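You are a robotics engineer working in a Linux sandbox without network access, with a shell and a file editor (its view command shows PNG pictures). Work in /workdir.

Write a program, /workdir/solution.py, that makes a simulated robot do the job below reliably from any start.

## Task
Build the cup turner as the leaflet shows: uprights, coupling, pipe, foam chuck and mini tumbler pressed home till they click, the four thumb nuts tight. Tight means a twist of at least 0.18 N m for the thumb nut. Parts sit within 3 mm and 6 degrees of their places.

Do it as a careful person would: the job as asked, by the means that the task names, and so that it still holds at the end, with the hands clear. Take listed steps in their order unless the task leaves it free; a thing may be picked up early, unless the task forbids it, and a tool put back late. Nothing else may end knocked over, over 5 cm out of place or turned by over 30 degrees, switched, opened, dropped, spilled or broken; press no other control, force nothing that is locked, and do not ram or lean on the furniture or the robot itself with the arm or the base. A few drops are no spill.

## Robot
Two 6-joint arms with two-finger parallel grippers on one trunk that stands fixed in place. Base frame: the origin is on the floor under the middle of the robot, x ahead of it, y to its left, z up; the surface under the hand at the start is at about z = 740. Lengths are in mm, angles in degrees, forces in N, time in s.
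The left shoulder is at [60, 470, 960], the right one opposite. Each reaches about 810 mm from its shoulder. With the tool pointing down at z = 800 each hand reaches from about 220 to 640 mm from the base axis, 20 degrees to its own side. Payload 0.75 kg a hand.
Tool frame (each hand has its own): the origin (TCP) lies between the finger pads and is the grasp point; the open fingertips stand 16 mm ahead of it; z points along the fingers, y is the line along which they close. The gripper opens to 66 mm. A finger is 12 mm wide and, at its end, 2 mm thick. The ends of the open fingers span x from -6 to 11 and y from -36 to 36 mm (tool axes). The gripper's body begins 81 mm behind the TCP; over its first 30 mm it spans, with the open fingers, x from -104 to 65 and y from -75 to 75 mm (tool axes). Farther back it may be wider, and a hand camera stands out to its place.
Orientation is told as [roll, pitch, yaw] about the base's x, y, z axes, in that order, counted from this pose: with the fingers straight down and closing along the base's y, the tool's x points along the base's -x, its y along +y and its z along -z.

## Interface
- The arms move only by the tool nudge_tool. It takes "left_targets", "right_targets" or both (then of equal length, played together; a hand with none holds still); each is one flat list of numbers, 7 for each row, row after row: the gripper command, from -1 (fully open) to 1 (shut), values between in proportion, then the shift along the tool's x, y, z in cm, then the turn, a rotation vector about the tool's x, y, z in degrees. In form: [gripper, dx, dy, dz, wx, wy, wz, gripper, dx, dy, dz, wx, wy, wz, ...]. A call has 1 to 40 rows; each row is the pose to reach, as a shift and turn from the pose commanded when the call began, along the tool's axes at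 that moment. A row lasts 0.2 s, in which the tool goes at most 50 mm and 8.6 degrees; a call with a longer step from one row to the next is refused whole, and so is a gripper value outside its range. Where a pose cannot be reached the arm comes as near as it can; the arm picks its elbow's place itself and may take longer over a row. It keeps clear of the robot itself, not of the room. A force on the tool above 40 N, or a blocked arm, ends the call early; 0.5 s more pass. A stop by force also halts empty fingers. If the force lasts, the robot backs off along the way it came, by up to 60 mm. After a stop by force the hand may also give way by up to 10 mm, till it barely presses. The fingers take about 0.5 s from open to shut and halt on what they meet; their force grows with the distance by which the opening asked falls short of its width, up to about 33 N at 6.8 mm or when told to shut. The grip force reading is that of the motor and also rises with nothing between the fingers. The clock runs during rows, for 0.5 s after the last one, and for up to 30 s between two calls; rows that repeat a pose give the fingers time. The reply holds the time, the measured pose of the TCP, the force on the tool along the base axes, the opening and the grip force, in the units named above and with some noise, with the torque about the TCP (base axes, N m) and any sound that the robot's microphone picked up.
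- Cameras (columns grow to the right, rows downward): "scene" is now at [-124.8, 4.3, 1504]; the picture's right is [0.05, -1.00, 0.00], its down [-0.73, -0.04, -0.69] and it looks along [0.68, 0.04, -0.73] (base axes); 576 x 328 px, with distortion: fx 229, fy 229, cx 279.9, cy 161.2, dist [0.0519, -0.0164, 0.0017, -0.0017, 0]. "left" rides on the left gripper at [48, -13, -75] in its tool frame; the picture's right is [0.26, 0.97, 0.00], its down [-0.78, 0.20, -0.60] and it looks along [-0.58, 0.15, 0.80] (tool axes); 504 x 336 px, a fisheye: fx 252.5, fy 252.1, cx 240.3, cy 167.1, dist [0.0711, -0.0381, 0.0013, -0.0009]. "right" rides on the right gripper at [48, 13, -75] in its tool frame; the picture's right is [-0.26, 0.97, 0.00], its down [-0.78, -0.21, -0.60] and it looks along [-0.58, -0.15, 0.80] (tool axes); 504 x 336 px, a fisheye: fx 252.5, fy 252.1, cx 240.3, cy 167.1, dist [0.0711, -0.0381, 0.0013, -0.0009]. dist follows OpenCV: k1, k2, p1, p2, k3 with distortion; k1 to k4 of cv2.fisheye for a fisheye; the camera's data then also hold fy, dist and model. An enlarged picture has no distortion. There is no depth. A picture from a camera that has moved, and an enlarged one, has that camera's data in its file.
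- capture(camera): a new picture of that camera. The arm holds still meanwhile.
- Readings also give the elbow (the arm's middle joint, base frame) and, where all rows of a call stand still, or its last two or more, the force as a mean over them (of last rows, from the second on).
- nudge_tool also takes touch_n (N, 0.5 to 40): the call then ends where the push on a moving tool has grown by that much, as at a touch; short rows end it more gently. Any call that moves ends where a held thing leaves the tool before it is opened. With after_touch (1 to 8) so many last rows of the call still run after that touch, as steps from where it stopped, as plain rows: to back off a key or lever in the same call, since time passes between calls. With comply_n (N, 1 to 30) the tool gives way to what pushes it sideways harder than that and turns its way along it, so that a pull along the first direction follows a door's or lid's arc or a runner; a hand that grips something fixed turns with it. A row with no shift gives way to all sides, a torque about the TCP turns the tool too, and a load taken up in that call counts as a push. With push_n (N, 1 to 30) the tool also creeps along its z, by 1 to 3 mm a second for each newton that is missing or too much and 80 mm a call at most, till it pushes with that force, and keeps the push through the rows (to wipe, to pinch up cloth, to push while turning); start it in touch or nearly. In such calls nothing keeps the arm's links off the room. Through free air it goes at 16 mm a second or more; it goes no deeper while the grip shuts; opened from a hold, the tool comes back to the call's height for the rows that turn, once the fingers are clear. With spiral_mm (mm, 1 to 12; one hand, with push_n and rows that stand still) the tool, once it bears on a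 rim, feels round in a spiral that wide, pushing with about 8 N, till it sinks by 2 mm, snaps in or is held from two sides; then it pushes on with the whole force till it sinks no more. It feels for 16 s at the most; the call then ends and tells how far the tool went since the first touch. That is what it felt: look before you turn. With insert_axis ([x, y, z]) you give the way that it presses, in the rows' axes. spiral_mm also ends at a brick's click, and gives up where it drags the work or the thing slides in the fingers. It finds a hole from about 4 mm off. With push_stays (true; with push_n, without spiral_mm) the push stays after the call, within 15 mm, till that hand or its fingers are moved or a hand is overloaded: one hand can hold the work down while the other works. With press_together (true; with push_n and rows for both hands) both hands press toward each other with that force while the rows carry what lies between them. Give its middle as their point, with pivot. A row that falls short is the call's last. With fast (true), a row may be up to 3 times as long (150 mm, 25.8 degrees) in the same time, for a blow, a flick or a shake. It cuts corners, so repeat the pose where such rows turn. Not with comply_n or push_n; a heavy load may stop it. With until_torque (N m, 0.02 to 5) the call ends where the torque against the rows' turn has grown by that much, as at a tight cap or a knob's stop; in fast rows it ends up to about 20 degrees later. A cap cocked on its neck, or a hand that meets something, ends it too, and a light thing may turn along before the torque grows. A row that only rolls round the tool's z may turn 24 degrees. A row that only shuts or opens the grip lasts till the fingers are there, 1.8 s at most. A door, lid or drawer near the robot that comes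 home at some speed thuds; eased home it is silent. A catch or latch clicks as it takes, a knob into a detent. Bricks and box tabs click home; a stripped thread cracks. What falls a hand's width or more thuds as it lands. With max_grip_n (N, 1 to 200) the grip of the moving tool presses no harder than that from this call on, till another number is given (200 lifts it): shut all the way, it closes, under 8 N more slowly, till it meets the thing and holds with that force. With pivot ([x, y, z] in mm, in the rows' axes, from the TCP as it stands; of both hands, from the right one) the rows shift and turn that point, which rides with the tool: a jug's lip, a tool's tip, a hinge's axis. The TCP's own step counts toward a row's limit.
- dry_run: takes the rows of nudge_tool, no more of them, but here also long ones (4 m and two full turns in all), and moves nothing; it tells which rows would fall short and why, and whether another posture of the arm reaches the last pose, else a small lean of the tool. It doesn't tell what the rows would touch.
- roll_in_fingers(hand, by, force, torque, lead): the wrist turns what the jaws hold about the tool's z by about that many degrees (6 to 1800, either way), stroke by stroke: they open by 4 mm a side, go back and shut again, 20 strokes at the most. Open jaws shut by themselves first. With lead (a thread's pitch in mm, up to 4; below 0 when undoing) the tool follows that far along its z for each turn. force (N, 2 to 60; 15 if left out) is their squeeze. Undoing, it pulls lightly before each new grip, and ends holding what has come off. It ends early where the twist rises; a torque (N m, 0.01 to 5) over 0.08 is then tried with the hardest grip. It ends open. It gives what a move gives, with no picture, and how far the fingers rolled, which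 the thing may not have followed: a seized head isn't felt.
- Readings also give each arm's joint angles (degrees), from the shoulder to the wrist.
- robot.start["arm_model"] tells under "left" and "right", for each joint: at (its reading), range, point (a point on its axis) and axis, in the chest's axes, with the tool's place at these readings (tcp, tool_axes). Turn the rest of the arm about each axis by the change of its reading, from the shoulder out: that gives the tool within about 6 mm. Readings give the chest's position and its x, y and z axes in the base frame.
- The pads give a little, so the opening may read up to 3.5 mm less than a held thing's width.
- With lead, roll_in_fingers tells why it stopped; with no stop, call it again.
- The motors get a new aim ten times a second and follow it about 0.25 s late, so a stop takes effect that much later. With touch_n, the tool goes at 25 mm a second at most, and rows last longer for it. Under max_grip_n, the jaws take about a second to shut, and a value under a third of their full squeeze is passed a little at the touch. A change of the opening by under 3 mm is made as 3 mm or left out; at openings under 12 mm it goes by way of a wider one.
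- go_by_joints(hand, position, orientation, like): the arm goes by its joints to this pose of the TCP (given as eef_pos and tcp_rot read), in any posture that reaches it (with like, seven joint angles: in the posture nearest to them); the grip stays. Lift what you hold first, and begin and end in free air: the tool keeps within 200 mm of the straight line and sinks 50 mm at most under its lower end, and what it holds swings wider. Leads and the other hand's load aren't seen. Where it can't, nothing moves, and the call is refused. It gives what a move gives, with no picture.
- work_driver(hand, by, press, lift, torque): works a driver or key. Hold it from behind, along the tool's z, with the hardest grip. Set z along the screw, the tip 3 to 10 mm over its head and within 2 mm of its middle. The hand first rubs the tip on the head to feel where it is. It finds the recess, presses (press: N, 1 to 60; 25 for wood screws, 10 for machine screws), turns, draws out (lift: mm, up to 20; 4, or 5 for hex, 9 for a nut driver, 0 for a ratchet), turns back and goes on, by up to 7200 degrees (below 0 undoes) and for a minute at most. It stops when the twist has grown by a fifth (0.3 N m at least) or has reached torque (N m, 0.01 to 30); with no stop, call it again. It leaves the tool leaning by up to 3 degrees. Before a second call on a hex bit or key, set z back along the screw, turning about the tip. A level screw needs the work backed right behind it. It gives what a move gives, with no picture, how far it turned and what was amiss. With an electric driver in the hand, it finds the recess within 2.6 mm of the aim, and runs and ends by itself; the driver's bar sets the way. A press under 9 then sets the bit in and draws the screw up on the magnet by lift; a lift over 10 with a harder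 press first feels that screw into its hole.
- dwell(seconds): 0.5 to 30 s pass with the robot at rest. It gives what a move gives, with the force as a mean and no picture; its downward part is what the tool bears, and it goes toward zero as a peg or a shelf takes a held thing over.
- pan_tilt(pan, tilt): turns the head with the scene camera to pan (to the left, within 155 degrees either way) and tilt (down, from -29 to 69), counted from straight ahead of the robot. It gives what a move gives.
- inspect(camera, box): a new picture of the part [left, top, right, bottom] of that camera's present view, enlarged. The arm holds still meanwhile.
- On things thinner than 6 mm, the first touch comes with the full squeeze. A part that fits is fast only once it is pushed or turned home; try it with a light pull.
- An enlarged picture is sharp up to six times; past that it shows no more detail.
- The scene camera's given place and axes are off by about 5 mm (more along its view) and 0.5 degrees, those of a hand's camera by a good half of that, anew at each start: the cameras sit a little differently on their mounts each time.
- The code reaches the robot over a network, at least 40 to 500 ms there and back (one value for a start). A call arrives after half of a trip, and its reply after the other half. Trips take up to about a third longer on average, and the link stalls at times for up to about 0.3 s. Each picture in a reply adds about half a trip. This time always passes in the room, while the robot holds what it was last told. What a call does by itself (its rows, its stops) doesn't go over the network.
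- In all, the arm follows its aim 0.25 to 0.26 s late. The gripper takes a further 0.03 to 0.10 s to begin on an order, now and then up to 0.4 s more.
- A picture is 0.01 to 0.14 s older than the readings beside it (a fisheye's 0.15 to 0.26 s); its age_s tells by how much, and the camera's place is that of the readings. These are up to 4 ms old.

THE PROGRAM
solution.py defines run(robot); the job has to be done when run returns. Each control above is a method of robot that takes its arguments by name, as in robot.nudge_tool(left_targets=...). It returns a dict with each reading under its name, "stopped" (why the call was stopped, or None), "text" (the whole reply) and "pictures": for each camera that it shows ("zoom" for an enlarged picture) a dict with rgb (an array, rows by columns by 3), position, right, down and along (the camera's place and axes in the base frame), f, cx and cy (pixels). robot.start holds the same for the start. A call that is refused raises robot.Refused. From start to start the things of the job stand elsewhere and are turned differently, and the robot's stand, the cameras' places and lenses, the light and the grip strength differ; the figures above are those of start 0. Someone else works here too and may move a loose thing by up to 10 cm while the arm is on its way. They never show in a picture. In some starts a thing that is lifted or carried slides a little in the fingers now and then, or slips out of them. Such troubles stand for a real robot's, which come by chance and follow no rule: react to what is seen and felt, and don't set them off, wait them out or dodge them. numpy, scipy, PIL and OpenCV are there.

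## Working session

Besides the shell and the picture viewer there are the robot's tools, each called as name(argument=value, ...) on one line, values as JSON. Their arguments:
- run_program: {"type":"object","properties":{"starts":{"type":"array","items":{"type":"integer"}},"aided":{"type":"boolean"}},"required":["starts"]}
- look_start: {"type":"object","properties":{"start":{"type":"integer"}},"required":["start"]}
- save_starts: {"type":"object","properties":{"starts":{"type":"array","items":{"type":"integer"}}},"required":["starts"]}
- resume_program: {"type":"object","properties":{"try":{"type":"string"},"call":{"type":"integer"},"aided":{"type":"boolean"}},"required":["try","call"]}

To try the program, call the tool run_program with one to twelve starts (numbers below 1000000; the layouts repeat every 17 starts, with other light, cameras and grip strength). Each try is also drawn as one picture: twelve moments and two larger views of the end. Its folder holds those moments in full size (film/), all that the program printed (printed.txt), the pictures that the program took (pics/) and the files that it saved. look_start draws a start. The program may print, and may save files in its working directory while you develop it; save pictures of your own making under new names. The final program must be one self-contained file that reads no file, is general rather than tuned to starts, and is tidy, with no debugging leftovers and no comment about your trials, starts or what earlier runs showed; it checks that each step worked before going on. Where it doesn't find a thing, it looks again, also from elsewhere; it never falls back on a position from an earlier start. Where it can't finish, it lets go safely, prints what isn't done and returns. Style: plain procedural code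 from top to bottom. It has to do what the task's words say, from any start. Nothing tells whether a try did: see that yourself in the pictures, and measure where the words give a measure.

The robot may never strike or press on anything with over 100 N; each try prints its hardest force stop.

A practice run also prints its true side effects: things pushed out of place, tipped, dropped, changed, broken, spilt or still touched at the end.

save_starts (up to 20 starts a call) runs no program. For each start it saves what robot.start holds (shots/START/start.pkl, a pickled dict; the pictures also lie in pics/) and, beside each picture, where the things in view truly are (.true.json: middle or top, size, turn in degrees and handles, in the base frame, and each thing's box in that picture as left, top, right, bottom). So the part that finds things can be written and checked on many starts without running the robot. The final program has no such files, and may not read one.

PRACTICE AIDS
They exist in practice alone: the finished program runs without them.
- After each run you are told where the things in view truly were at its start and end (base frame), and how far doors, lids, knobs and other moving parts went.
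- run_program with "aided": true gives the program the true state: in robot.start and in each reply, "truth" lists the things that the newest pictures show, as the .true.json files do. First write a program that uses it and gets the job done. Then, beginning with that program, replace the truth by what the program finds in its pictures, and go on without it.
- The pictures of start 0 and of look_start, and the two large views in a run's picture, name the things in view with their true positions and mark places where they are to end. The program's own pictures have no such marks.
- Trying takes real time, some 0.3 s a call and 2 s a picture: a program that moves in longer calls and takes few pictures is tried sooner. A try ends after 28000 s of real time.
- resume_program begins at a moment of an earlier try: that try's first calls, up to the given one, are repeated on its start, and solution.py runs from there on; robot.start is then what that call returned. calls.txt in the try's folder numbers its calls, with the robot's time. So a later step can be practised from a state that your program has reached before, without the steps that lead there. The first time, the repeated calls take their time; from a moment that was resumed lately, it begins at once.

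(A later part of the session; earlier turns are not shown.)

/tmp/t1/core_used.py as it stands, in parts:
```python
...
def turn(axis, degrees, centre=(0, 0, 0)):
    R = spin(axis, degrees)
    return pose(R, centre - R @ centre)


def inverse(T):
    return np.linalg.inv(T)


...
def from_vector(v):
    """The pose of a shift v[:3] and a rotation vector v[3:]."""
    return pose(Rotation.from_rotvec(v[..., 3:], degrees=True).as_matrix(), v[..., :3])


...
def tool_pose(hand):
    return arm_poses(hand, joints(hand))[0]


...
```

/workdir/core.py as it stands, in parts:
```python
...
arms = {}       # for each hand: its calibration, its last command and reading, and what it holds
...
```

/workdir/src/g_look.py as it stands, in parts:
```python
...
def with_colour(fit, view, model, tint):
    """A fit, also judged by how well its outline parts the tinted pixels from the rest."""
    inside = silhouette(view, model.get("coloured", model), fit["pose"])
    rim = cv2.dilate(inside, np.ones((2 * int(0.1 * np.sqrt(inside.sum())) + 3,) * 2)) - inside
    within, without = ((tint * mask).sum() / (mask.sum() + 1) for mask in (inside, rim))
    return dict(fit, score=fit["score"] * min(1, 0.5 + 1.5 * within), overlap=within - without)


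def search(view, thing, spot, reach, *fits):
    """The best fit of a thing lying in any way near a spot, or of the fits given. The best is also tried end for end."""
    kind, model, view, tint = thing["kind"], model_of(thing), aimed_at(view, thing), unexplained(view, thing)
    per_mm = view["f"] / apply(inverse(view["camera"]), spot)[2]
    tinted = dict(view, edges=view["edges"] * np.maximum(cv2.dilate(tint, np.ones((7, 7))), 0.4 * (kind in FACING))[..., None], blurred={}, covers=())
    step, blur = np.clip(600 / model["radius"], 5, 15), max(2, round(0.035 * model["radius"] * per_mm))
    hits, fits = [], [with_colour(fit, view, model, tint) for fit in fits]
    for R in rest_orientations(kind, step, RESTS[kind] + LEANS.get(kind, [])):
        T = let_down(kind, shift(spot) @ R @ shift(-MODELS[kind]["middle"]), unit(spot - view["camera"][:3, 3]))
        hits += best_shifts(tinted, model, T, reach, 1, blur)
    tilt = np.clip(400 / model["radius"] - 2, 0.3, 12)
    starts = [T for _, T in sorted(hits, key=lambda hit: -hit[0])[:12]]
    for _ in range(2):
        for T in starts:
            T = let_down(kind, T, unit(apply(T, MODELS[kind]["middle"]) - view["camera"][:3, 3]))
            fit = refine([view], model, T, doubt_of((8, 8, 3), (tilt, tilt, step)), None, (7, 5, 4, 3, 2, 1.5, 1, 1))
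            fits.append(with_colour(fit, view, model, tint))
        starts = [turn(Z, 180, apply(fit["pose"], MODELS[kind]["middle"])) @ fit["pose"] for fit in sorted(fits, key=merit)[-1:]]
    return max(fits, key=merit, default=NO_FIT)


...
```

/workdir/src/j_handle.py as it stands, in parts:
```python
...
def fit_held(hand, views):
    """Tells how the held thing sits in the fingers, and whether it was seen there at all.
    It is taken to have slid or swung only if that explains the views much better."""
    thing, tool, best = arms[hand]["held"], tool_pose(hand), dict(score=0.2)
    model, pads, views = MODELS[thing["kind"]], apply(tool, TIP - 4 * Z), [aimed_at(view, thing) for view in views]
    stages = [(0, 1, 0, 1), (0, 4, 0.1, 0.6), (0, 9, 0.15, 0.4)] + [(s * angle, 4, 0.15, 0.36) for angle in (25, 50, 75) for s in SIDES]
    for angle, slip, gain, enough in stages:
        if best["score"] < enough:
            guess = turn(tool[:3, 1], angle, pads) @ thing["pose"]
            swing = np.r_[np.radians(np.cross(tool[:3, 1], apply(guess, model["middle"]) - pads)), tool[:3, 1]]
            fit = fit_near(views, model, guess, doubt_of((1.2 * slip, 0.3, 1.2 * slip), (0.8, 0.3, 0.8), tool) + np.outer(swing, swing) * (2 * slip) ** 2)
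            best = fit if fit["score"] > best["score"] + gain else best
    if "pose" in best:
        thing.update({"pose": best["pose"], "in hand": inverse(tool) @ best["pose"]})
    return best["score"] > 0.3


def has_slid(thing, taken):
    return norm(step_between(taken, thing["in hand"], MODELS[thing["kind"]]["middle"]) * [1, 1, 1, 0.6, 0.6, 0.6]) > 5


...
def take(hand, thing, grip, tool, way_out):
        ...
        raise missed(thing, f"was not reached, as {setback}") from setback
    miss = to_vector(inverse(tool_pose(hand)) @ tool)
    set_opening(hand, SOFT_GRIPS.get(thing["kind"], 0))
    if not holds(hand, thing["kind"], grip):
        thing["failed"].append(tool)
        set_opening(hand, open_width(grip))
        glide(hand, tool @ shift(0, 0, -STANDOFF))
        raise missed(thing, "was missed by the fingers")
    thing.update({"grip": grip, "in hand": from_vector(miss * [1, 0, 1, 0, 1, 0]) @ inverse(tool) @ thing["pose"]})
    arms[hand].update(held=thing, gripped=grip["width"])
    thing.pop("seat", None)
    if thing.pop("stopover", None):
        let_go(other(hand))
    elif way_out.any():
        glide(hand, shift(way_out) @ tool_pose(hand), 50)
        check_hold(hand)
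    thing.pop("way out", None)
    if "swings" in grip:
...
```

```bash
cd /workdir; python - <<'E'
import sys; sys.path.insert(0,'/tmp'); from ed import *
sub('src/j_handle.py','''    It is taken to have slid or swung only if that explains the views much better."""
    thing, tool, best = arms[hand]["held"], tool_pose(hand), dict(score=0.2)
''','''    It is taken to have slid or swung only if that explains the views much better; small corrections do not add up."""
    thing, tool, best = arms[hand]["held"], tool_pose(hand), dict(score=0.2)
    known = thing["pose"] if has_slid(thing, thing["as taken"]) else tool @ thing["as taken"]
''')
sub('src/j_handle.py','guess = turn(tool[:3, 1], angle, pads) @ thing["pose"]','guess = turn(tool[:3, 1], angle, pads) @ known')
sub('src/j_handle.py','''    thing.update({"grip": grip, "in hand": from_vector(miss * [1, 0, 1, 0, 1, 0]) @ inverse(tool) @ thing["pose"]})
''','''    taken = from_vector(miss * [1, 0, 1, 0, 1, 0]) @ inverse(tool) @ thing["pose"]
    thing.update({"grip": grip, "in hand": taken, "as taken": taken})
''')
sub('src/g_look.py','''    """The best fit of a thing lying in any way near a spot, or of the fits given. The best is also tried end for end."""
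''','''    """The best fit of a thing lying in any way near a spot, or of the fits given. The best is also tried end for end.
    An upturned pan shows only edges that an upright one has too, so it has to fit much better."""
''')
sub('src/g_look.py','''            fits.append(with_colour(fit, view, model, tint))
''','''            fit["surprise"] += 65 * (kind == "drip pan" and T[2, 2] < -0.5)
            fits.append(with_colour(fit, view, model, tint))
''')
E
./build.sh; python - <<'E'
import cv2,numpy as np
ims=[]
for s in (218,230,226,222,223,224,227):
    im=cv2.imread(f'/workdir/runs/051_start{s}/film.png'); print(im.shape)
    ims.append(im)
cv2.imwrite('/tmp/m.jpg',ims[0])
E
```

```text
(1000, 1280, 3)
(1000, 1280, 3)
(1000, 1280, 3)
(1000, 1280, 3)
(1000, 1280, 3)
(1000, 1280, 3)
(1000, 1280, 3)
```

View /tmp/m.jpg

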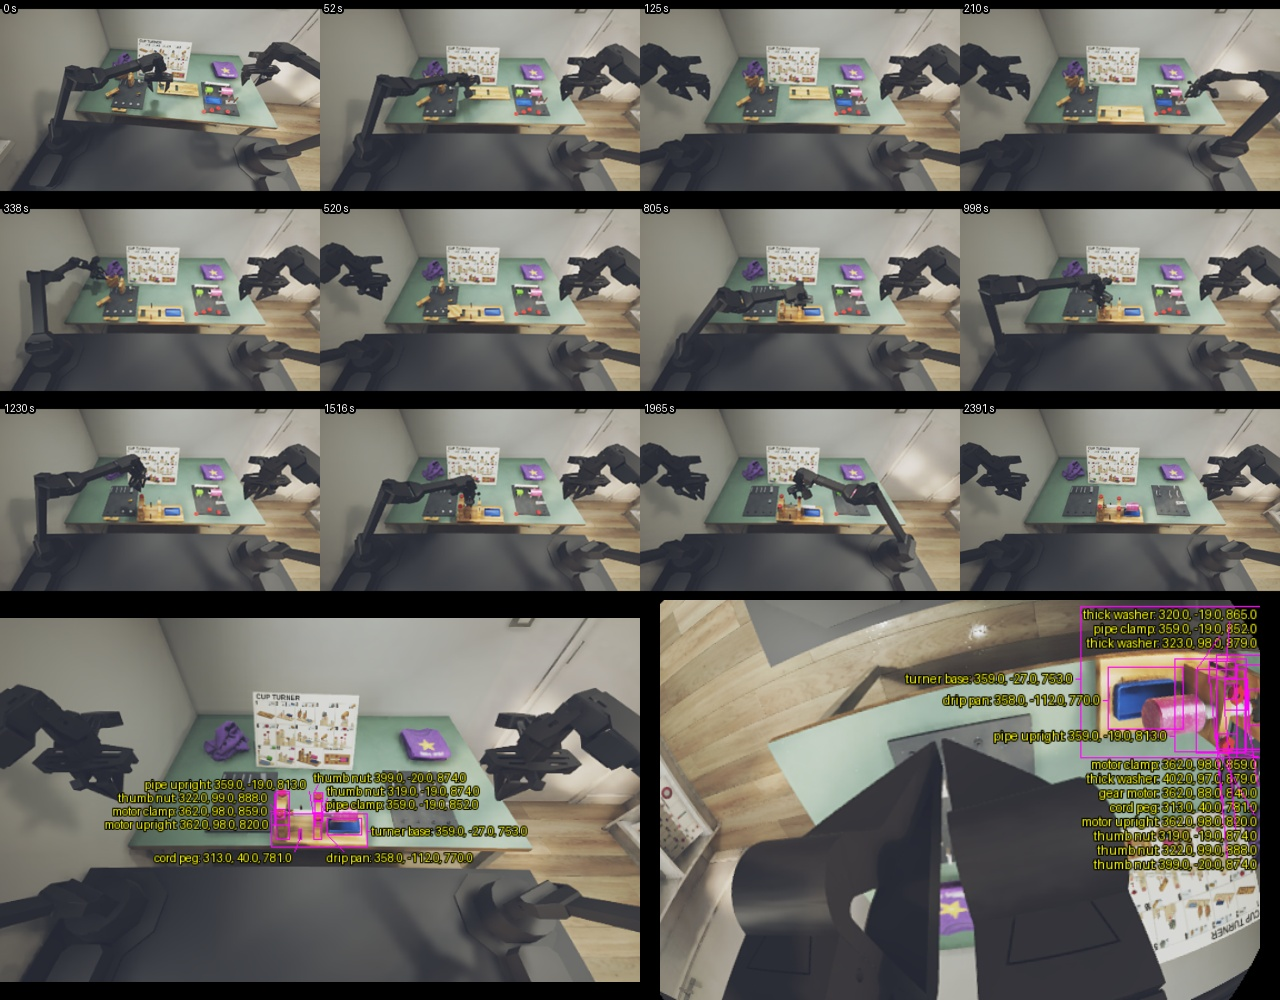

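```bash
cd /workdir; cat > /tmp/ends.py <<'E'
import cv2,numpy as np,glob,sys
ims=[]
for d in sorted(glob.glob(f'/workdir/runs/{sys.argv[1]}_start*')):
    f=sorted(glob.glob(d+'/film/*'))[-1]; im=cv2.imread(f); h,w=im.shape[:2]
    c=cv2.resize(im[int(h*.38):int(h*.72),int(w*.22):int(w*.78)],(640,222),interpolation=cv2.INTER_CUBIC)
    cv2.putText(c,d.split('start')[-1],(3,16),0,0.6,(0,255,255),2); ims.append(c)
ims+=[np.zeros_like(ims[0])]*(-len(ims)%2)
cv2.imwrite('/tmp/m.jpg',np.vstack([np.hstack(ims[i:i+2]) for i in range(0,len(ims),2)]))
E
python /tmp/ends.py 051; sed -n '/=== SEAT 3/,/=== SEAT 4/p' runs/051_start218/log.txt | cut -c1-200 | grep -v "settle"
```

```text
[144 327s] === SEAT 3 motor upright
[144 327s] station [357.4 -38.8 738.7] base [357.4 -38.8 738.7] -91
[144 327s] PLAN motor upright left w 32 firm here tcp [645.6 354.1 833.1] z [0.13, -0.69, -0.71] x [-0.13, 0.7, -0.71] 0.2s
[147 338s]   #117 motor upright left sc 0.59 su 1 [-1.5 -2.   3.7  0.1 -0.   0.2] 0.5s
[147 338s]   #118 search motor upright left sc 0.33 su -11 ov 0.03 [645.4 345.2 827. ] up [0.01, 0.0, 1.0] 2.5s
[147 338s] PRINT Setback: the motor upright is not where it was.
[152 351s]   #119 left tray scene sc 0.88 su 0 [-0.3  1.  -0.2 -0.  -0.  -0.2] 0.3s
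[153 351s]   #120 right tray scene sc 0.87 su 2 [-2.1 -0.  -0.2  0.1 -0.   0.2] 0.4s
[157 351s]   #121 search motor upright scene sc 0.54 su 0 ov 0.19 [647.  347.1 823.3] up [0.01, 0.0, 1.0] 2.6s
[158 351s]   #122 search motor upright scene sc 0.27 su 1 ov 0.04 [328.9 -43.1 812.2] up [-0.02, 1.0, 0.01] 2.5s
[159 351s]   #123 search motor upright scene sc 0.27 su 1 ov 0.03 [329.5 -43.1 811.3] up [-0.02, 1.0, 0.01] 3.1s
[160 351s]   #124 search motor upright scene sc 0.21 su 1 ov 0.18 [343.6  44.6 775.5] up [1.0, -0.01, -0.0] 2.9s
[161 351s]   #125 search motor upright scene sc 0.24 su 2 ov 0.15 [342.2   1.5 778.2] up [1.0, -0.02, 0.01] 3.1s
[162 351s]   #126 search motor upright scene sc 0.25 su 1 ov 0.13 [ 282.8 -111.6  810.5] up [-0.0, 1.0, 0.02] 2.2s
[163 351s]   #127 search motor upright scene sc 0.24 su 1 ov -0.03 [ 305.2 -112.4  814.8] up [-0.02, 1.0, 0.03] 3.2s
[164 351s]   #128 search motor upright scene sc 0.55 su 0 ov 0.18 [646.8 347.  823.6] up [0.01, -0.0, 1.0] 2.6s
[165 351s]   #129 search motor upright scene sc 0.54 su 0 ov 0.19 [647.1 347.2 823.2] up [0.01, 0.0, 1.0] 2.6s
[165 351s] station [357.4 -38.8 738.7] base [357.4 -38.8 738.7] -91
[165 351s] PLAN motor upright left w 32 firm here tcp [645.4 354.  833.4] z [0.13, -0.69, -0.71] x [-0.13, 0.7, -0.71] 0.2s
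[167 390s]   #130 motor upright left sc 0.54 su 0 [-1.9 -2.1  3.4  0.3  0.1 -0.1] 0.4s
[167 390s]   #131 search motor upright left sc 0.30 su -12 ov 0.03 [644.9 344.9 827. ] up [0.0, 0.0, 1.0] 1.4s
[170 398s]   shut tcp [643.4 352.  837.4] F [-6.3 -0.6 -0. ] M [0.0, -0.09, 0.1] w 31.3 g 33.1
[171 400s] PLAN motor upright left w 32 firm seat tcp [352.7  86.3 829.7] z [0.71, -0.01, -0.71] x [-0.71, 0.01, -0.71] 0.2s
[173 408s]   #132 base+ left sc 0.76 su 1 [ 1.6 -0.6  0.1 -0.1  0.1 -0.2] 0.4s
[174 408s]   #133 base+ scene sc 0.69 su 1 [-1.6  0.5 -0.4 -0.1 -0.   0. ] 0.5s
[174 408s]   #135 motor upright left+scene sc 0.44 su 2 [ 0.   0.1 -0.1  0.3  1.1  0.8] 0.6s
[174 408s]   #137 motor upright left+scene sc 0.48 su 1 [ 0.7  0.1 -2.7 -0.3  3.8  0.4] 0.7s
[174 408s]   held seen True [ 0.2 -0.  -0.4 -0.8  1.  -0.3]
[184 425s]   #138 base+ left sc 0.78 su 0 [ 0.5 -0.1 -0.5 -0.1 -0.1 -0.1] 0.3s
[185 425s]   #139 base+ scene sc 0.67 su 1 [-2.2  0.7 -0.4 -0.1  0.   0.1] 0.4s
[185 425s]   #141 motor upright left+scene sc 0.43 su 1 [-0.1 -0.   0.3 -0.4 -1.8 -0.2] 0.5s
[185 425s]   #143 motor upright left+scene sc 0.55 su 2 [ 0.  -0.1 -5.2 -0.3 -2.2 -0.3] 0.6s
[185 425s]   held seen True [ 4.4 -0.1  3.2 -0.4 -1.2 -0.3]
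[192 437s]   #144 base+ left sc 0.78 su 0 [-0.4  0.1 -0.3 -0.1 -0.  -0.1] 0.4s
[193 437s]   #145 base+ scene sc 0.66 su 1 [-1.8  0.6 -0.3 -0.1  0.   0.1] 0.5s
[193 437s]   #147 motor upright left+scene sc 0.59 su 1 [ 0.  -0.2  0.1 -0.1 -1.  -0.3] 0.6s
[193 437s]   #149 motor upright left+scene sc 0.59 su 1 [ 0.  -0.2  0.1 -0.1 -1.  -0.3] 0.7s
[193 437s]   held seen True [ 4.5 -0.2  3.1 -0.1 -2.2 -0.1]
[194 442s]   push n2 f0 miss [ 0.7 -0.3  4.9  0.3 -0.8 -0.4] tcp [355.3  85.4 850. ] F [-7.4  6.6 16.3]
[195 445s]   push n13 f4 miss [-0.9 -1.   0.4  0.1 -0.1 -0.3] tcp [354.7  84.9 849.5] F [ 0.8 -3.   3.3]
[196 446s]   push n1 f4 miss [-0.6 -1.   2.4 -0.1 -0.4 -0.4] tcp [354.6  85.1 849.4] F [-7.   0.  15.8]
[197 450s]   push n13 f8 miss [-3.3 -1.1 -0.4  0.   0.3 -0.3] tcp [352.8  84.9 848. ] F [-1.3 -4.2  3.6]
[198 452s]   push n2 f8 miss [-2.7 -1.1  2.3 -0.1  0.  -0.5] tcp [353.   85.1 847.8] F [-9.4  3.5 16.5]
[199 455s]   push n13 f12 miss [-4.4 -1.6 -0.1  0.1  0.3 -0.7] tcp [351.7  84.4 846.8] F [-0.9 -4.5  6.3]
[200 457s]   push n2 f12 miss [-3.7 -1.5  2.4  0.1  0.1 -0.7] tcp [352.1  84.4 846.7] F [-12.4  10.5  21.9]
[201 461s]   push n13 f16 miss [-5.3 -1.8 -0.6  0.1  0.4 -0.3] tcp [351.   84.1 845.1] F [-5.4 -2.9 10.5]
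[202 462s]   push n2 f16 miss [-4.9 -1.5  2.  -0.1  0.  -0.5] tcp [350.8  84.6 844.6] F [-11.1   5.7  23.4]
[203 464s]   push n2 f20 miss [-5.5 -1.5  1.4  0.   0.2 -0.5] tcp [350.5  84.5 843.5] F [-12.9  10.   25.1]
[204 465s]   push n3 f20 miss [-6.4 -1.7  2.8  0.   0.4 -0.4] tcp [349.7  84.3 841.3] F [-14.5   8.3  25.3]
[205 467s]   push n3 f20 miss [-6.6 -1.2  1.6  0.1  0.5 -0.3] tcp [349.7  84.7 838. ] F [-14.3   9.1  25.1]
[206 469s]   push n3 f20 miss [-6.3 -1.4  3.   0.1  0.4 -0.2] tcp [349.9  84.5 836. ] F [-15.9  10.4  27.5]
[207 470s]   push n3 f20 miss [-5.5 -1.7  4.6 -0.   0.2 -0.2] tcp [350.4  84.3 835.6] F [-15.8  10.2  28.7]
[208 472s]   push n3 f24 miss [-5.3 -1.7  2.4 -0.1  0.2 -0.2] tcp [350.6  84.4 835.5] F [-13.1  10.1  30.6]
[209 474s]   push n2 f28 miss [-5.1 -1.6  2.4 -0.1  0.2 -0.2] tcp [350.8  84.5 835.4] F [-14.8  10.3  34.9]
[210 475s]   work_in left 1.5 tcp [350.2  84.4 835.3] F [-1.4 -2.   4.5] M [0.02, 0.01, 0.01] w 31.3 g 32.8
[213 478s]   #150 base+ left sc 0.51 su 1 [ 1.6 -0.6 -0.1  0.1 -0.2  0.2] 0.6s
[213 478s]   #151 motor upright left sc 0.37 su 1 [ 0.1  0.1  2.6 -0.1 -0.9  0.4] 0.3s
[213 478s]   look_in_seat True 0.37 [-0.  -1.   0.  -0.9  0.1  0.4]
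[217 490s]   push n3 f0 miss [ 2.1 -5.8  5.2 -1.3 -1.2 -0.6] tcp [367.4  79.4 860.4] F [  5.7 -13.2  15.6]
[218 491s]   push n3 f4 miss [ 2.2 -3.3  3.1 -0.9 -0.7  0.1] tcp [367.6  81.9 861. ] F [ 3.1 -7.3 13.5]
[219 493s]   push n2 f8 miss [ 2.1 -1.4  2.1 -0.4 -0.8 -0.6] tcp [367.5  83.5 860.6] F [ 3.  -5.8 16.4]
[220 494s]   push n2 f12 miss [ 1.8 -0.5  2.3 -0.3 -0.4 -0.1] tcp [367.3  84.5 860.4] F [ 3.3 -5.5 16.8]
[221 496s]   push n2 f16 miss [ 1.4  0.1  1.2 -0.2 -0.3 -0. ] tcp [366.9  85.  859.1] F [ 7.1 -9.6 17.9]
[222 497s]   push n2 f16 miss [-4.8 -1.8 -7.2  0.4  0.3 -0.4] tcp [360.9  83.  846.9] F [  3.8 -11.1  13.8]
[223 499s]   push n3 f16 miss [-6.4 -0.4 -7.1  0.6  0.8 -1. ] tcp [359.5  84.3 834.7] F [-0.3 -7.7 15.9]
[224 501s]   push n3 f16 miss [-3.1 -1.2  4.4  0.4 -0.3 -0.3] tcp [362.5  83.6 834.2] F [-3.5 -7.8 33.1]
[225 502s]   work_in left 9.3 tcp [364.   89.  831.1] F [ 2.  -2.  -0.6] M [-0.09, -0.07, -0.01] w 0.6 g 0.0
[227 506s]   press_home motor upright owed 1
[228 506s]   #152 base+ left sc 0.39 su 3 [ 0.4  2.4 -0.5 -0.  -0.1  1.1] 0.5s
[228 506s]   #153 base+ left sc 0.40 su 0 [ 0.5  2.5 -0.5 -0.1 -0.1  1.1] 0.4s
[228 506s]   #154 motor upright left sc 0.11 su 0 [ 0.1 -0.1 -0.2  0.7  0.3  0.1] 0.3s
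[230 511s]   #155 base+ left sc 0.23 su 0 [ 0.8 -0.1 -0.2 -0.1  0.   0.2] 0.5s
[230 511s]   #156 base+ left sc 0.24 su 0 [ 0.9 -0.2 -0.2 -0.   0.1  0.2] 0.6s
[230 511s] PRINT Setback: the base is not where it was.
[234 519s]   #157 left tray scene sc 0.73 su 0 [-0.2  0.9 -0.1 -0.  -0.  -0.1] 0.2s
[235 519s]   #158 right tray scene sc 0.88 su 3 [-2.1  0.  -0.2  0.1 -0.   0.2] 0.2s
[239 519s]   #159 search base scene sc 0.54 su 0 ov 0.28 [360.6 -37.3 816.2] up [-0.0, -0.0, 1.0] 1.8s
[240 519s]   #160 search base scene sc 0.55 su 0 ov 0.28 [360.7 -37.3 816.3] up [0.0, -0.0, 1.0] 2.1s
[241 519s]   #161 search base scene sc 0.54 su 0 ov 0.28 [360.8 -37.3 816.2] up [-0.0, -0.0, 1.0] 2.1s
[243 533s]   #162 base+ left sc 0.32 su 0 [ 0.6  0.2  0.1 -0.  -0.1  0.2] 0.6s
[243 533s]   #163 base+ left sc 0.33 su 0 [ 0.7  0.2  0.1 -0.  -0.1  0.2] 0.5s
[243 533s]   #164 motor upright left sc 0.11 su 1 [-0.1  0.1 -0.7 -1.  -0.6 -0.7] 0.3s
[245 539s]   #165 base+ left sc 0.34 su 1 [-0.1 -0.6 -0.2 -0.2 -0.2 -0.4] 0.4s
[245 539s]   #166 base+ left sc 0.35 su 1 [-0.2 -0.7 -0.2 -0.2 -0.3 -0.4] 0.5s
[245 539s]   #167 motor upright left sc 0.13 su 11 [ 0.4  0.   6.3 -1.   4.3  0.5] 0.3s
[247 544s]   #168 base+ left sc 0.36 su 1 [-0.5 -0.3 -0.1 -0.1 -0.1  0.5] 0.6s
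[247 544s]   #169 base+ left sc 0.36 su 0 [-0.5 -0.3 -0.1 -0.1 -0.1  0.5] 0.9s
[247 544s]   #170 motor upright left sc 0.11 su 1 [ 0.1  0.1  0.6  1.7  0.  -0.1] 0.6s
[247 544s]   look_in_seat False 0.11 [ 1.8 -0.1  0.6  0.  -1.7 -0.1]
[251 555s]   push n2 f0 miss [-1.1  0.8 -1.9  0.  -0.1  0.1] tcp [362.2  87.6 832.7] F [ 1.6 -1.8  1.7]
[252 556s]   push n2 f0 miss [ 0.7 -0.3 -1.1  0.1  0.   0.2] tcp [363.9  86.4 826.6] F [-3.5  6.   1.1]
[253 558s]   push n2 f0 miss [ 0.1 -0.1 -2.9  0.   0.2 -0.2] tcp [363.4  86.6 818.6] F [ 1.6 -1.4  2.2]
[254 559s]   push n2 f0 miss [ 1.1  0.8 -1.6  0.4 -0.1 -0.1] tcp [364.3  87.4 812. ] F [ 1.1 -0.7  1.4]
[255 560s]   work_in left -12.6 tcp [364.3  87.4 811.8] F [-1.6  1.  -0.8] M [-0.05, -0.06, 0.03] w 0.6 g 0.1
[257 565s]   press_home motor upright owed 1
[258 565s]   #171 base+ left sc 0.36 su 0 [ 0.3  0.6  0.1 -0.1 -0.1 -0.1] 0.6s
[258 565s]   #172 base+ left sc 0.36 su 0 [ 0.3  0.7  0.2 -0.1 -0.1 -0.2] 0.7s
[258 565s]   #173 motor upright left sc 0.17 su 1 [ 0.3  0.3 -0.3 -1.   0.3 -0.3] 0.5s
[260 571s]   #174 base+ left sc 0.26 su 0 [ 0.9  0.1 -0.7 -0.  -0.1 -0. ] 0.4s
[260 571s]   #175 base+ left sc 0.26 su 0 [ 1.   0.1 -0.8 -0.  -0.1  0. ] 0.5s
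[260 571s]   #176 motor upright left sc 0.07 su 2 [ 0.1 -0.1  2.9  0.3  0.8  1.2] 0.5s
[262 576s]   #177 base+ left sc 0.21 su 0 [-1.2 -0.4 -0.   0.  -0.1  0. ] 0.5s
[262 576s]   #178 base+ left sc 0.21 su 0 [-1.3 -0.7 -0.2  0.1 -0.2 -0. ] 0.6s
[262 576s]   #179 motor upright left sc 0.05 su 2 [ 0.4 -0.1 -0.2  0.8  2.3  0.8] 0.6s
[262 576s]   look_in_seat False 0.17 [-0.4 -0.  -0.5  0.3  1.1 -0.3]
[262 576s] PRINT Setback: the motor upright is not where it was.
[266 584s]   #180 left tray scene sc 0.72 su 0 [-0.2  0.9 -0.1 -0.  -0.  -0.1] 0.3s
[267 584s]   #181 right tray scene sc 0.87 su 3 [-2.1 -0.  -0.2  0.1 -0.   0.2] 0.3s
[271 584s]   #182 search motor upright scene sc 0.40 su 1 ov 0.31 [359.3 129.5 777.3] up [1.0, -0.01, -0.04] 2.7s
[272 584s]   #183 search motor upright scene sc 0.72 su 2 ov 0.32 [354.1 166.6 778.8] up [1.0, 0.01, 0.05] 2.3s
[272 584s] PLAN motor upright left w 36.5  here tcp [381.3 199.3 800.5] z [0.1, -0.67, -0.74] x [0.1, -0.73, 0.67] 1.6s
[274 600s]   #184 motor upright left sc 0.54 su 0 [ 0.5 -0.6  1.7 -0.2 -0.3  0.3] 0.6s
[274 600s]   #185 search motor upright left sc 0.50 su -12 ov 0.12 [354.6 166.  780.5] up [1.0, 0.01, 0.04] 3.5s
[280 614s]   shut tcp [382.1 198.8 802.1] F [-0.2 -0.1 -0.4] M [0.16, -0.06, 0.03] w 35.3 g 32.6
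[283 620s]   #186 motor upright left sc 0.17 su 0 [ 0.  -0.6 -0.3 -0.1  0.2  0. ] 0.5s
[283 620s]   #187 motor upright left sc 0.24 su 4 [  1.1  -8.7   6.4 -10.6  -1.3   0.1] 0.6s
[283 620s]   #188 motor upright left sc 0.32 su 6 [-0.8  5.7 -9.3 35.7  4.2  1.1] 0.6s
[283 620s]   #189 motor upright left sc 0.24 su 4 [ 1.1 -7.4 -5.4  7.6  1.1  0.4] 0.6s
[283 620s]   #190 motor upright left sc 0.40 su 7 [ 0.2 -1.9 -2.1 12.6  1.9  1.2] 0.5s
[283 620s]   held seen True [ 12.5   0.2   4.7   0.4 -37.9  -1.1]
[283 620s] PLAN motor upright left w 36.5  stop tcp [414.3 472.8 849. ] z [0.05, 0.11, -0.99] x [-0.51, -0.85, -0.12] 2.9s
[284 629s]   >> nudge_tool stopped in row 7 (left hand): the held thing left the tool; the commanded pose is now the measured one ['stopped in row 7 (left hand): the held thing left the tool; the comm
[284 629s] PRINT Setback: the move was stopped: stopped in row 7 (left hand): the held thing left the tool; the commanded pose is now the measured one.
[289 637s]   #191 left tray scene sc 0.83 su 0 [-0.4  1.  -0.1 -0.  -0.  -0.2] 0.2s
[290 637s]   #192 right tray scene sc 0.87 su 2 [-2.1 -0.  -0.2  0.1 -0.   0.2] 0.4s
[294 637s]   #193 search motor upright scene sc 0.65 su 6 ov 0.36 [426.6 337.2 763.6] up [1.0, 0.08, 0.04] 2.9s
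[294 637s] station [361.6 -38.2 738.7] base [361.6 -38.2 738.7] -90
[294 637s] PLAN motor upright left w 36.5  here tcp [405.1 370.8 787.5] z [-0.13, -0.45, -0.88] x [0.41, 0.78, -0.47] 1.4s
[296 651s]   #194 motor upright left sc 0.47 su 5 [-15.2  -8.5  21.5   0.1  -0.3   0.3] 0.6s
[296 651s]   #195 search motor upright left sc 0.32 su -7 ov 0.03 [411.4 328.7 785.2] up [1.0, 0.09, 0.04] 2.9s
[296 651s] PRINT Setback: the motor upright is not where it was.
[300 662s]   #196 left tray scene sc 0.81 su 0 [-0.4  1.  -0.1 -0.  -0.  -0.2] 0.4s
[301 662s]   #197 right tray scene sc 0.87 su 2 [-2.1 -0.  -0.2  0.1 -0.   0.2] 0.4s
[305 662s]   #198 search motor upright scene sc 0.63 su 7 ov 0.36 [426.5 337.1 763.8] up [1.0, 0.08, 0.04] 2.2s
[305 662s] station [361.6 -38.2 738.7] base [361.6 -38.2 738.7] -90
[305 662s] PLAN motor upright left w 36.5  here tcp [405.  370.7 787.6] z [-0.14, -0.46, -0.88] x [0.41, 0.78, -0.47] 1.3s
[307 675s]   #199 motor upright left sc 0.47 su 5 [-15.   -8.2  21.3   0.2  -0.3   0.3] 0.4s
[307 675s]   #200 search motor upright left sc 0.31 su -7 ov 0.03 [411.5 328.9 785. ] up [1.0, 0.09, 0.04] 2.4s
[307 675s] PLAN motor upright left w 36.5  here tcp [448.5 338.4 812.9] z [-0.23, -0.64, -0.73] x [0.36, 0.64, -0.68] 2.2s
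[309 683s]   #201 motor upright left sc 0.54 su 1 [-0.   0.7  0.7  0.1  0.4  0.1] 0.6s
[315 694s]   shut tcp [448. 339. 814.] F [-0.9 -0.  -0.2] M [0.01, 0.03, -0.03] w 35.3 g 33.1
[318 699s]   #202 motor upright left sc 0.19 su 4 [-0.4 -0.5  2.2 -0.4  0.7  0.3] 0.6s
[318 699s]   #203 motor upright left sc 0.25 su 2 [-0.3 -0.1  2.2  5.6 -2.2  1.1] 0.8s
[318 699s]   #204 motor upright left sc 0.29 su 2 [-2.4 -4.5  0.5  6.4 -2.2  1.1] 0.9s
[318 699s]   #205 motor upright left sc 0.19 su 2 [-3.  -5.4  4.7 -7.1  3.3 -0.6] 0.8s
[318 699s]   #206 motor upright left sc 0.20 su 6 [ 0.3 -0.  -4.6 15.7 -7.   1.6] 0.6s
[318 699s]   #207 motor upright left sc 0.10 su 2 [-2.2 -4.   3.7  0.9 -0.8  0.3] 0.8s
[318 699s]   #208 motor upright left sc 0.15 su 6 [ -1.    0.4  14.1 -13.5   6.6  -1.1] 0.6s
[318 699s]   #209 motor upright left sc 0.11 su 2 [ 0.3  0.4 -1.9 -6.9  3.9 -0.5] 0.5s
[318 699s]   #210 motor upright left sc 0.18 su 1 [-0.9 -1.1  4.9  0.8 -0.5  0.1] 0.3s
[318 699s]   held seen False [ 0.7 -0.   0.1 -0.  -0.4  0. ]
[318 699s] PLAN motor upright left w 36.5  stop tcp [427.9 511.1 838. ] z [-0.62, 0.36, -0.7] x [-0.61, 0.35, 0.71] 1.7s
[320 713s]   #211 motor upright left sc 0.22 su 5 [ 1.8 -1.2 -0.5  0.8 -0.   0.7] 0.3s
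[320 713s]   #212 motor upright left sc 0.36 su 3 [ 0.6 -0.4 -4.7  4.   6.4  0.2] 0.4s
[320 713s]   #213 motor upright left sc 0.37 su 1 [ 0.4 -0.3 -5.4  3.9  6.9 -0. ] 0.4s
[320 713s]   held seen True [-7.5 -0.   3.1 -0.   7.2 -0.4]
[320 713s] PLAN motor upright left w 36.5  stop tcp [428.2 494.4 845.5] z [-0.31, 0.53, -0.79] x [-0.39, 0.69, 0.61] 2.1s
[322 719s]   #214 motor upright left sc 0.33 su 1 [-0.1 -0.  -0.1 -0.4 -0.7  0.7] 0.3s
[322 719s]   #215 motor upright left sc 0.34 su 1 [-0.  -0.   0.1 -0.4 -0.8  0.7] 0.3s
[322 719s]   #216 motor upright left sc 0.34 su 1 [-0.  -0.   0.1 -0.4 -0.8  0.7] 0.4s
[322 719s]   #217 motor upright left sc 0.21 su 6 [  3.9  -7.   -7.8 -16.   -9.1   0.2] 0.4s
[322 719s]   #218 motor upright left sc 0.16 su 4 [-4.3  7.6 -0.7 13.3  7.2 -0.1] 0.3s
[322 719s]   #219 motor upright left sc 0.12 su 2 [ 2.8 -4.8 -2.8 -5.8 -3.1  0. ] 0.3s
[322 719s]   #220 motor upright left sc 0.08 su 0 [-0.3  0.4  0.6  0.7  0.3  0. ] 0.3s
[322 719s]   #221 motor upright left sc 0.09 su 1 [-0.5  0.8 -3.6 -6.9 -3.8 -0. ] 0.3s
[322 719s]   #222 motor upright left sc 0.14 su 0 [-1.   1.8  1.6 -2.  -1.1  0.1] 0.2s
[322 719s]   held seen True [-6.7  0.   3.2  0.1  6.5 -1.2]
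[328 733s] PLAN motor upright left w 32 firm here tcp [394.3 497.8 824.8] z [0.0, 0.0, -1.0] x [-0.87, -0.5, -0.0] 0.2s
[330 738s]   #223 motor upright left sc 0.64 su 8 [ 1.2 -1.9  2.9  0.2 -0.2  1.7] 0.5s
[334 746s]   shut tcp [395.5 496.1 827.1] F [-0.2  0.1 -0.1] M [0.04, -0.17, 0.0] w 31.3 g 33.0
[335 748s] PLAN motor upright left w 32 firm seat tcp [364.5  86.8 830.7] z [-0.0, -0.0, -1.0] x [-1.0, -0.0, 0.0] 0.2s
[337 752s]   #224 base+ left sc 0.75 su 1 [ 0.5  0.5 -0.3 -0.1 -0.3  0.2] 0.5s
[338 752s]   #225 base+ scene sc 0.71 su 1 [-1.6  0.3 -0.6 -0.  -0.  -0.3] 0.6s
[338 752s]   #227 motor upright left+scene sc 0.53 su 0 [ 0.1  0.   0.8  0.1  0.1 -0. ] 0.9s
[338 752s]   #229 motor upright left+scene sc 0.53 su 0 [ 0.   0.   0.9  0.   0.1 -0.1] 1.1s
[338 752s]   held seen True [   6.4    0.    -1.6   -0.1   -0.1 -180. ]
[344 764s]   #230 base+ left sc 0.74 su 0 [-0.5  0.  -0.4 -0.1 -0.2 -0.1] 0.2s
[345 764s]   #231 base+ scene sc 0.68 su 1 [-1.2  0.4 -0.5 -0.   0.  -0.3] 0.6s
[345 764s]   #233 motor upright left+scene sc 0.53 su 0 [-0.1 -0.   0.  -0.1  0.1  0. ] 0.5s
[345 764s]   #235 motor upright left+scene sc 0.53 su 0 [-0.1 -0.   0.  -0.1  0.1  0. ] 0.6s
[345 764s]   held seen True [   6.4    0.    -1.6   -0.3    0.1 -180. ]
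[346 769s]   push n2 f0 miss [ 3.1 -2.   4.  -0.7 -0.6 -0.1] tcp [366.6  86.1 845.8] F [-5.2  6.3  5.5]
[347 773s]   push n13 f4 miss [-1.7  0.7 -3.4  0.4  0.4  0.2] tcp [362.9  87.5 841.3] F [-2.7  4.7 -0.5]
[348 774s]   push n1 f4 miss [-1.8  1.  -3.7  0.1  0.  -0. ] tcp [362.3  88.3 835.1] F [ 1.2 -2.8  1.9]
[349 776s]   push n2 f4 miss [-0.  -0.4  0.9 -0.2  0.1 -0.4] tcp [364.2  87.1 831. ] F [-6.6  8.2  7.1]
[350 777s]   >> nudge_tool None ['heard: snap']
[350 777s]   push n2 f4 miss [ 0.4 -0.3  3.7 -0.2 -0.2 -0.1] tcp [364.4  87.3 829.6] F [-0.4  0.1 18.4]
[351 778s]   work_in left 1.0 tcp [364.1  87.2 829.6] F [ 1.6 -2.   5.4] M [0.16, 0.08, -0.02] w 31.3 g 33.3
[353 782s] SAVED 4 real 1212 cpu 225 {'real_nudge_tool': 638, 'n_nudge_tool': 215, 'real_pan_tilt': 2, 'n_pan_tilt': 1, 'real_capture': 1, 'n_capture': 1, 'real_inspect': 266, 'n_inspect': 136}
[353 782s] === SEAT 4 pipe upright
```

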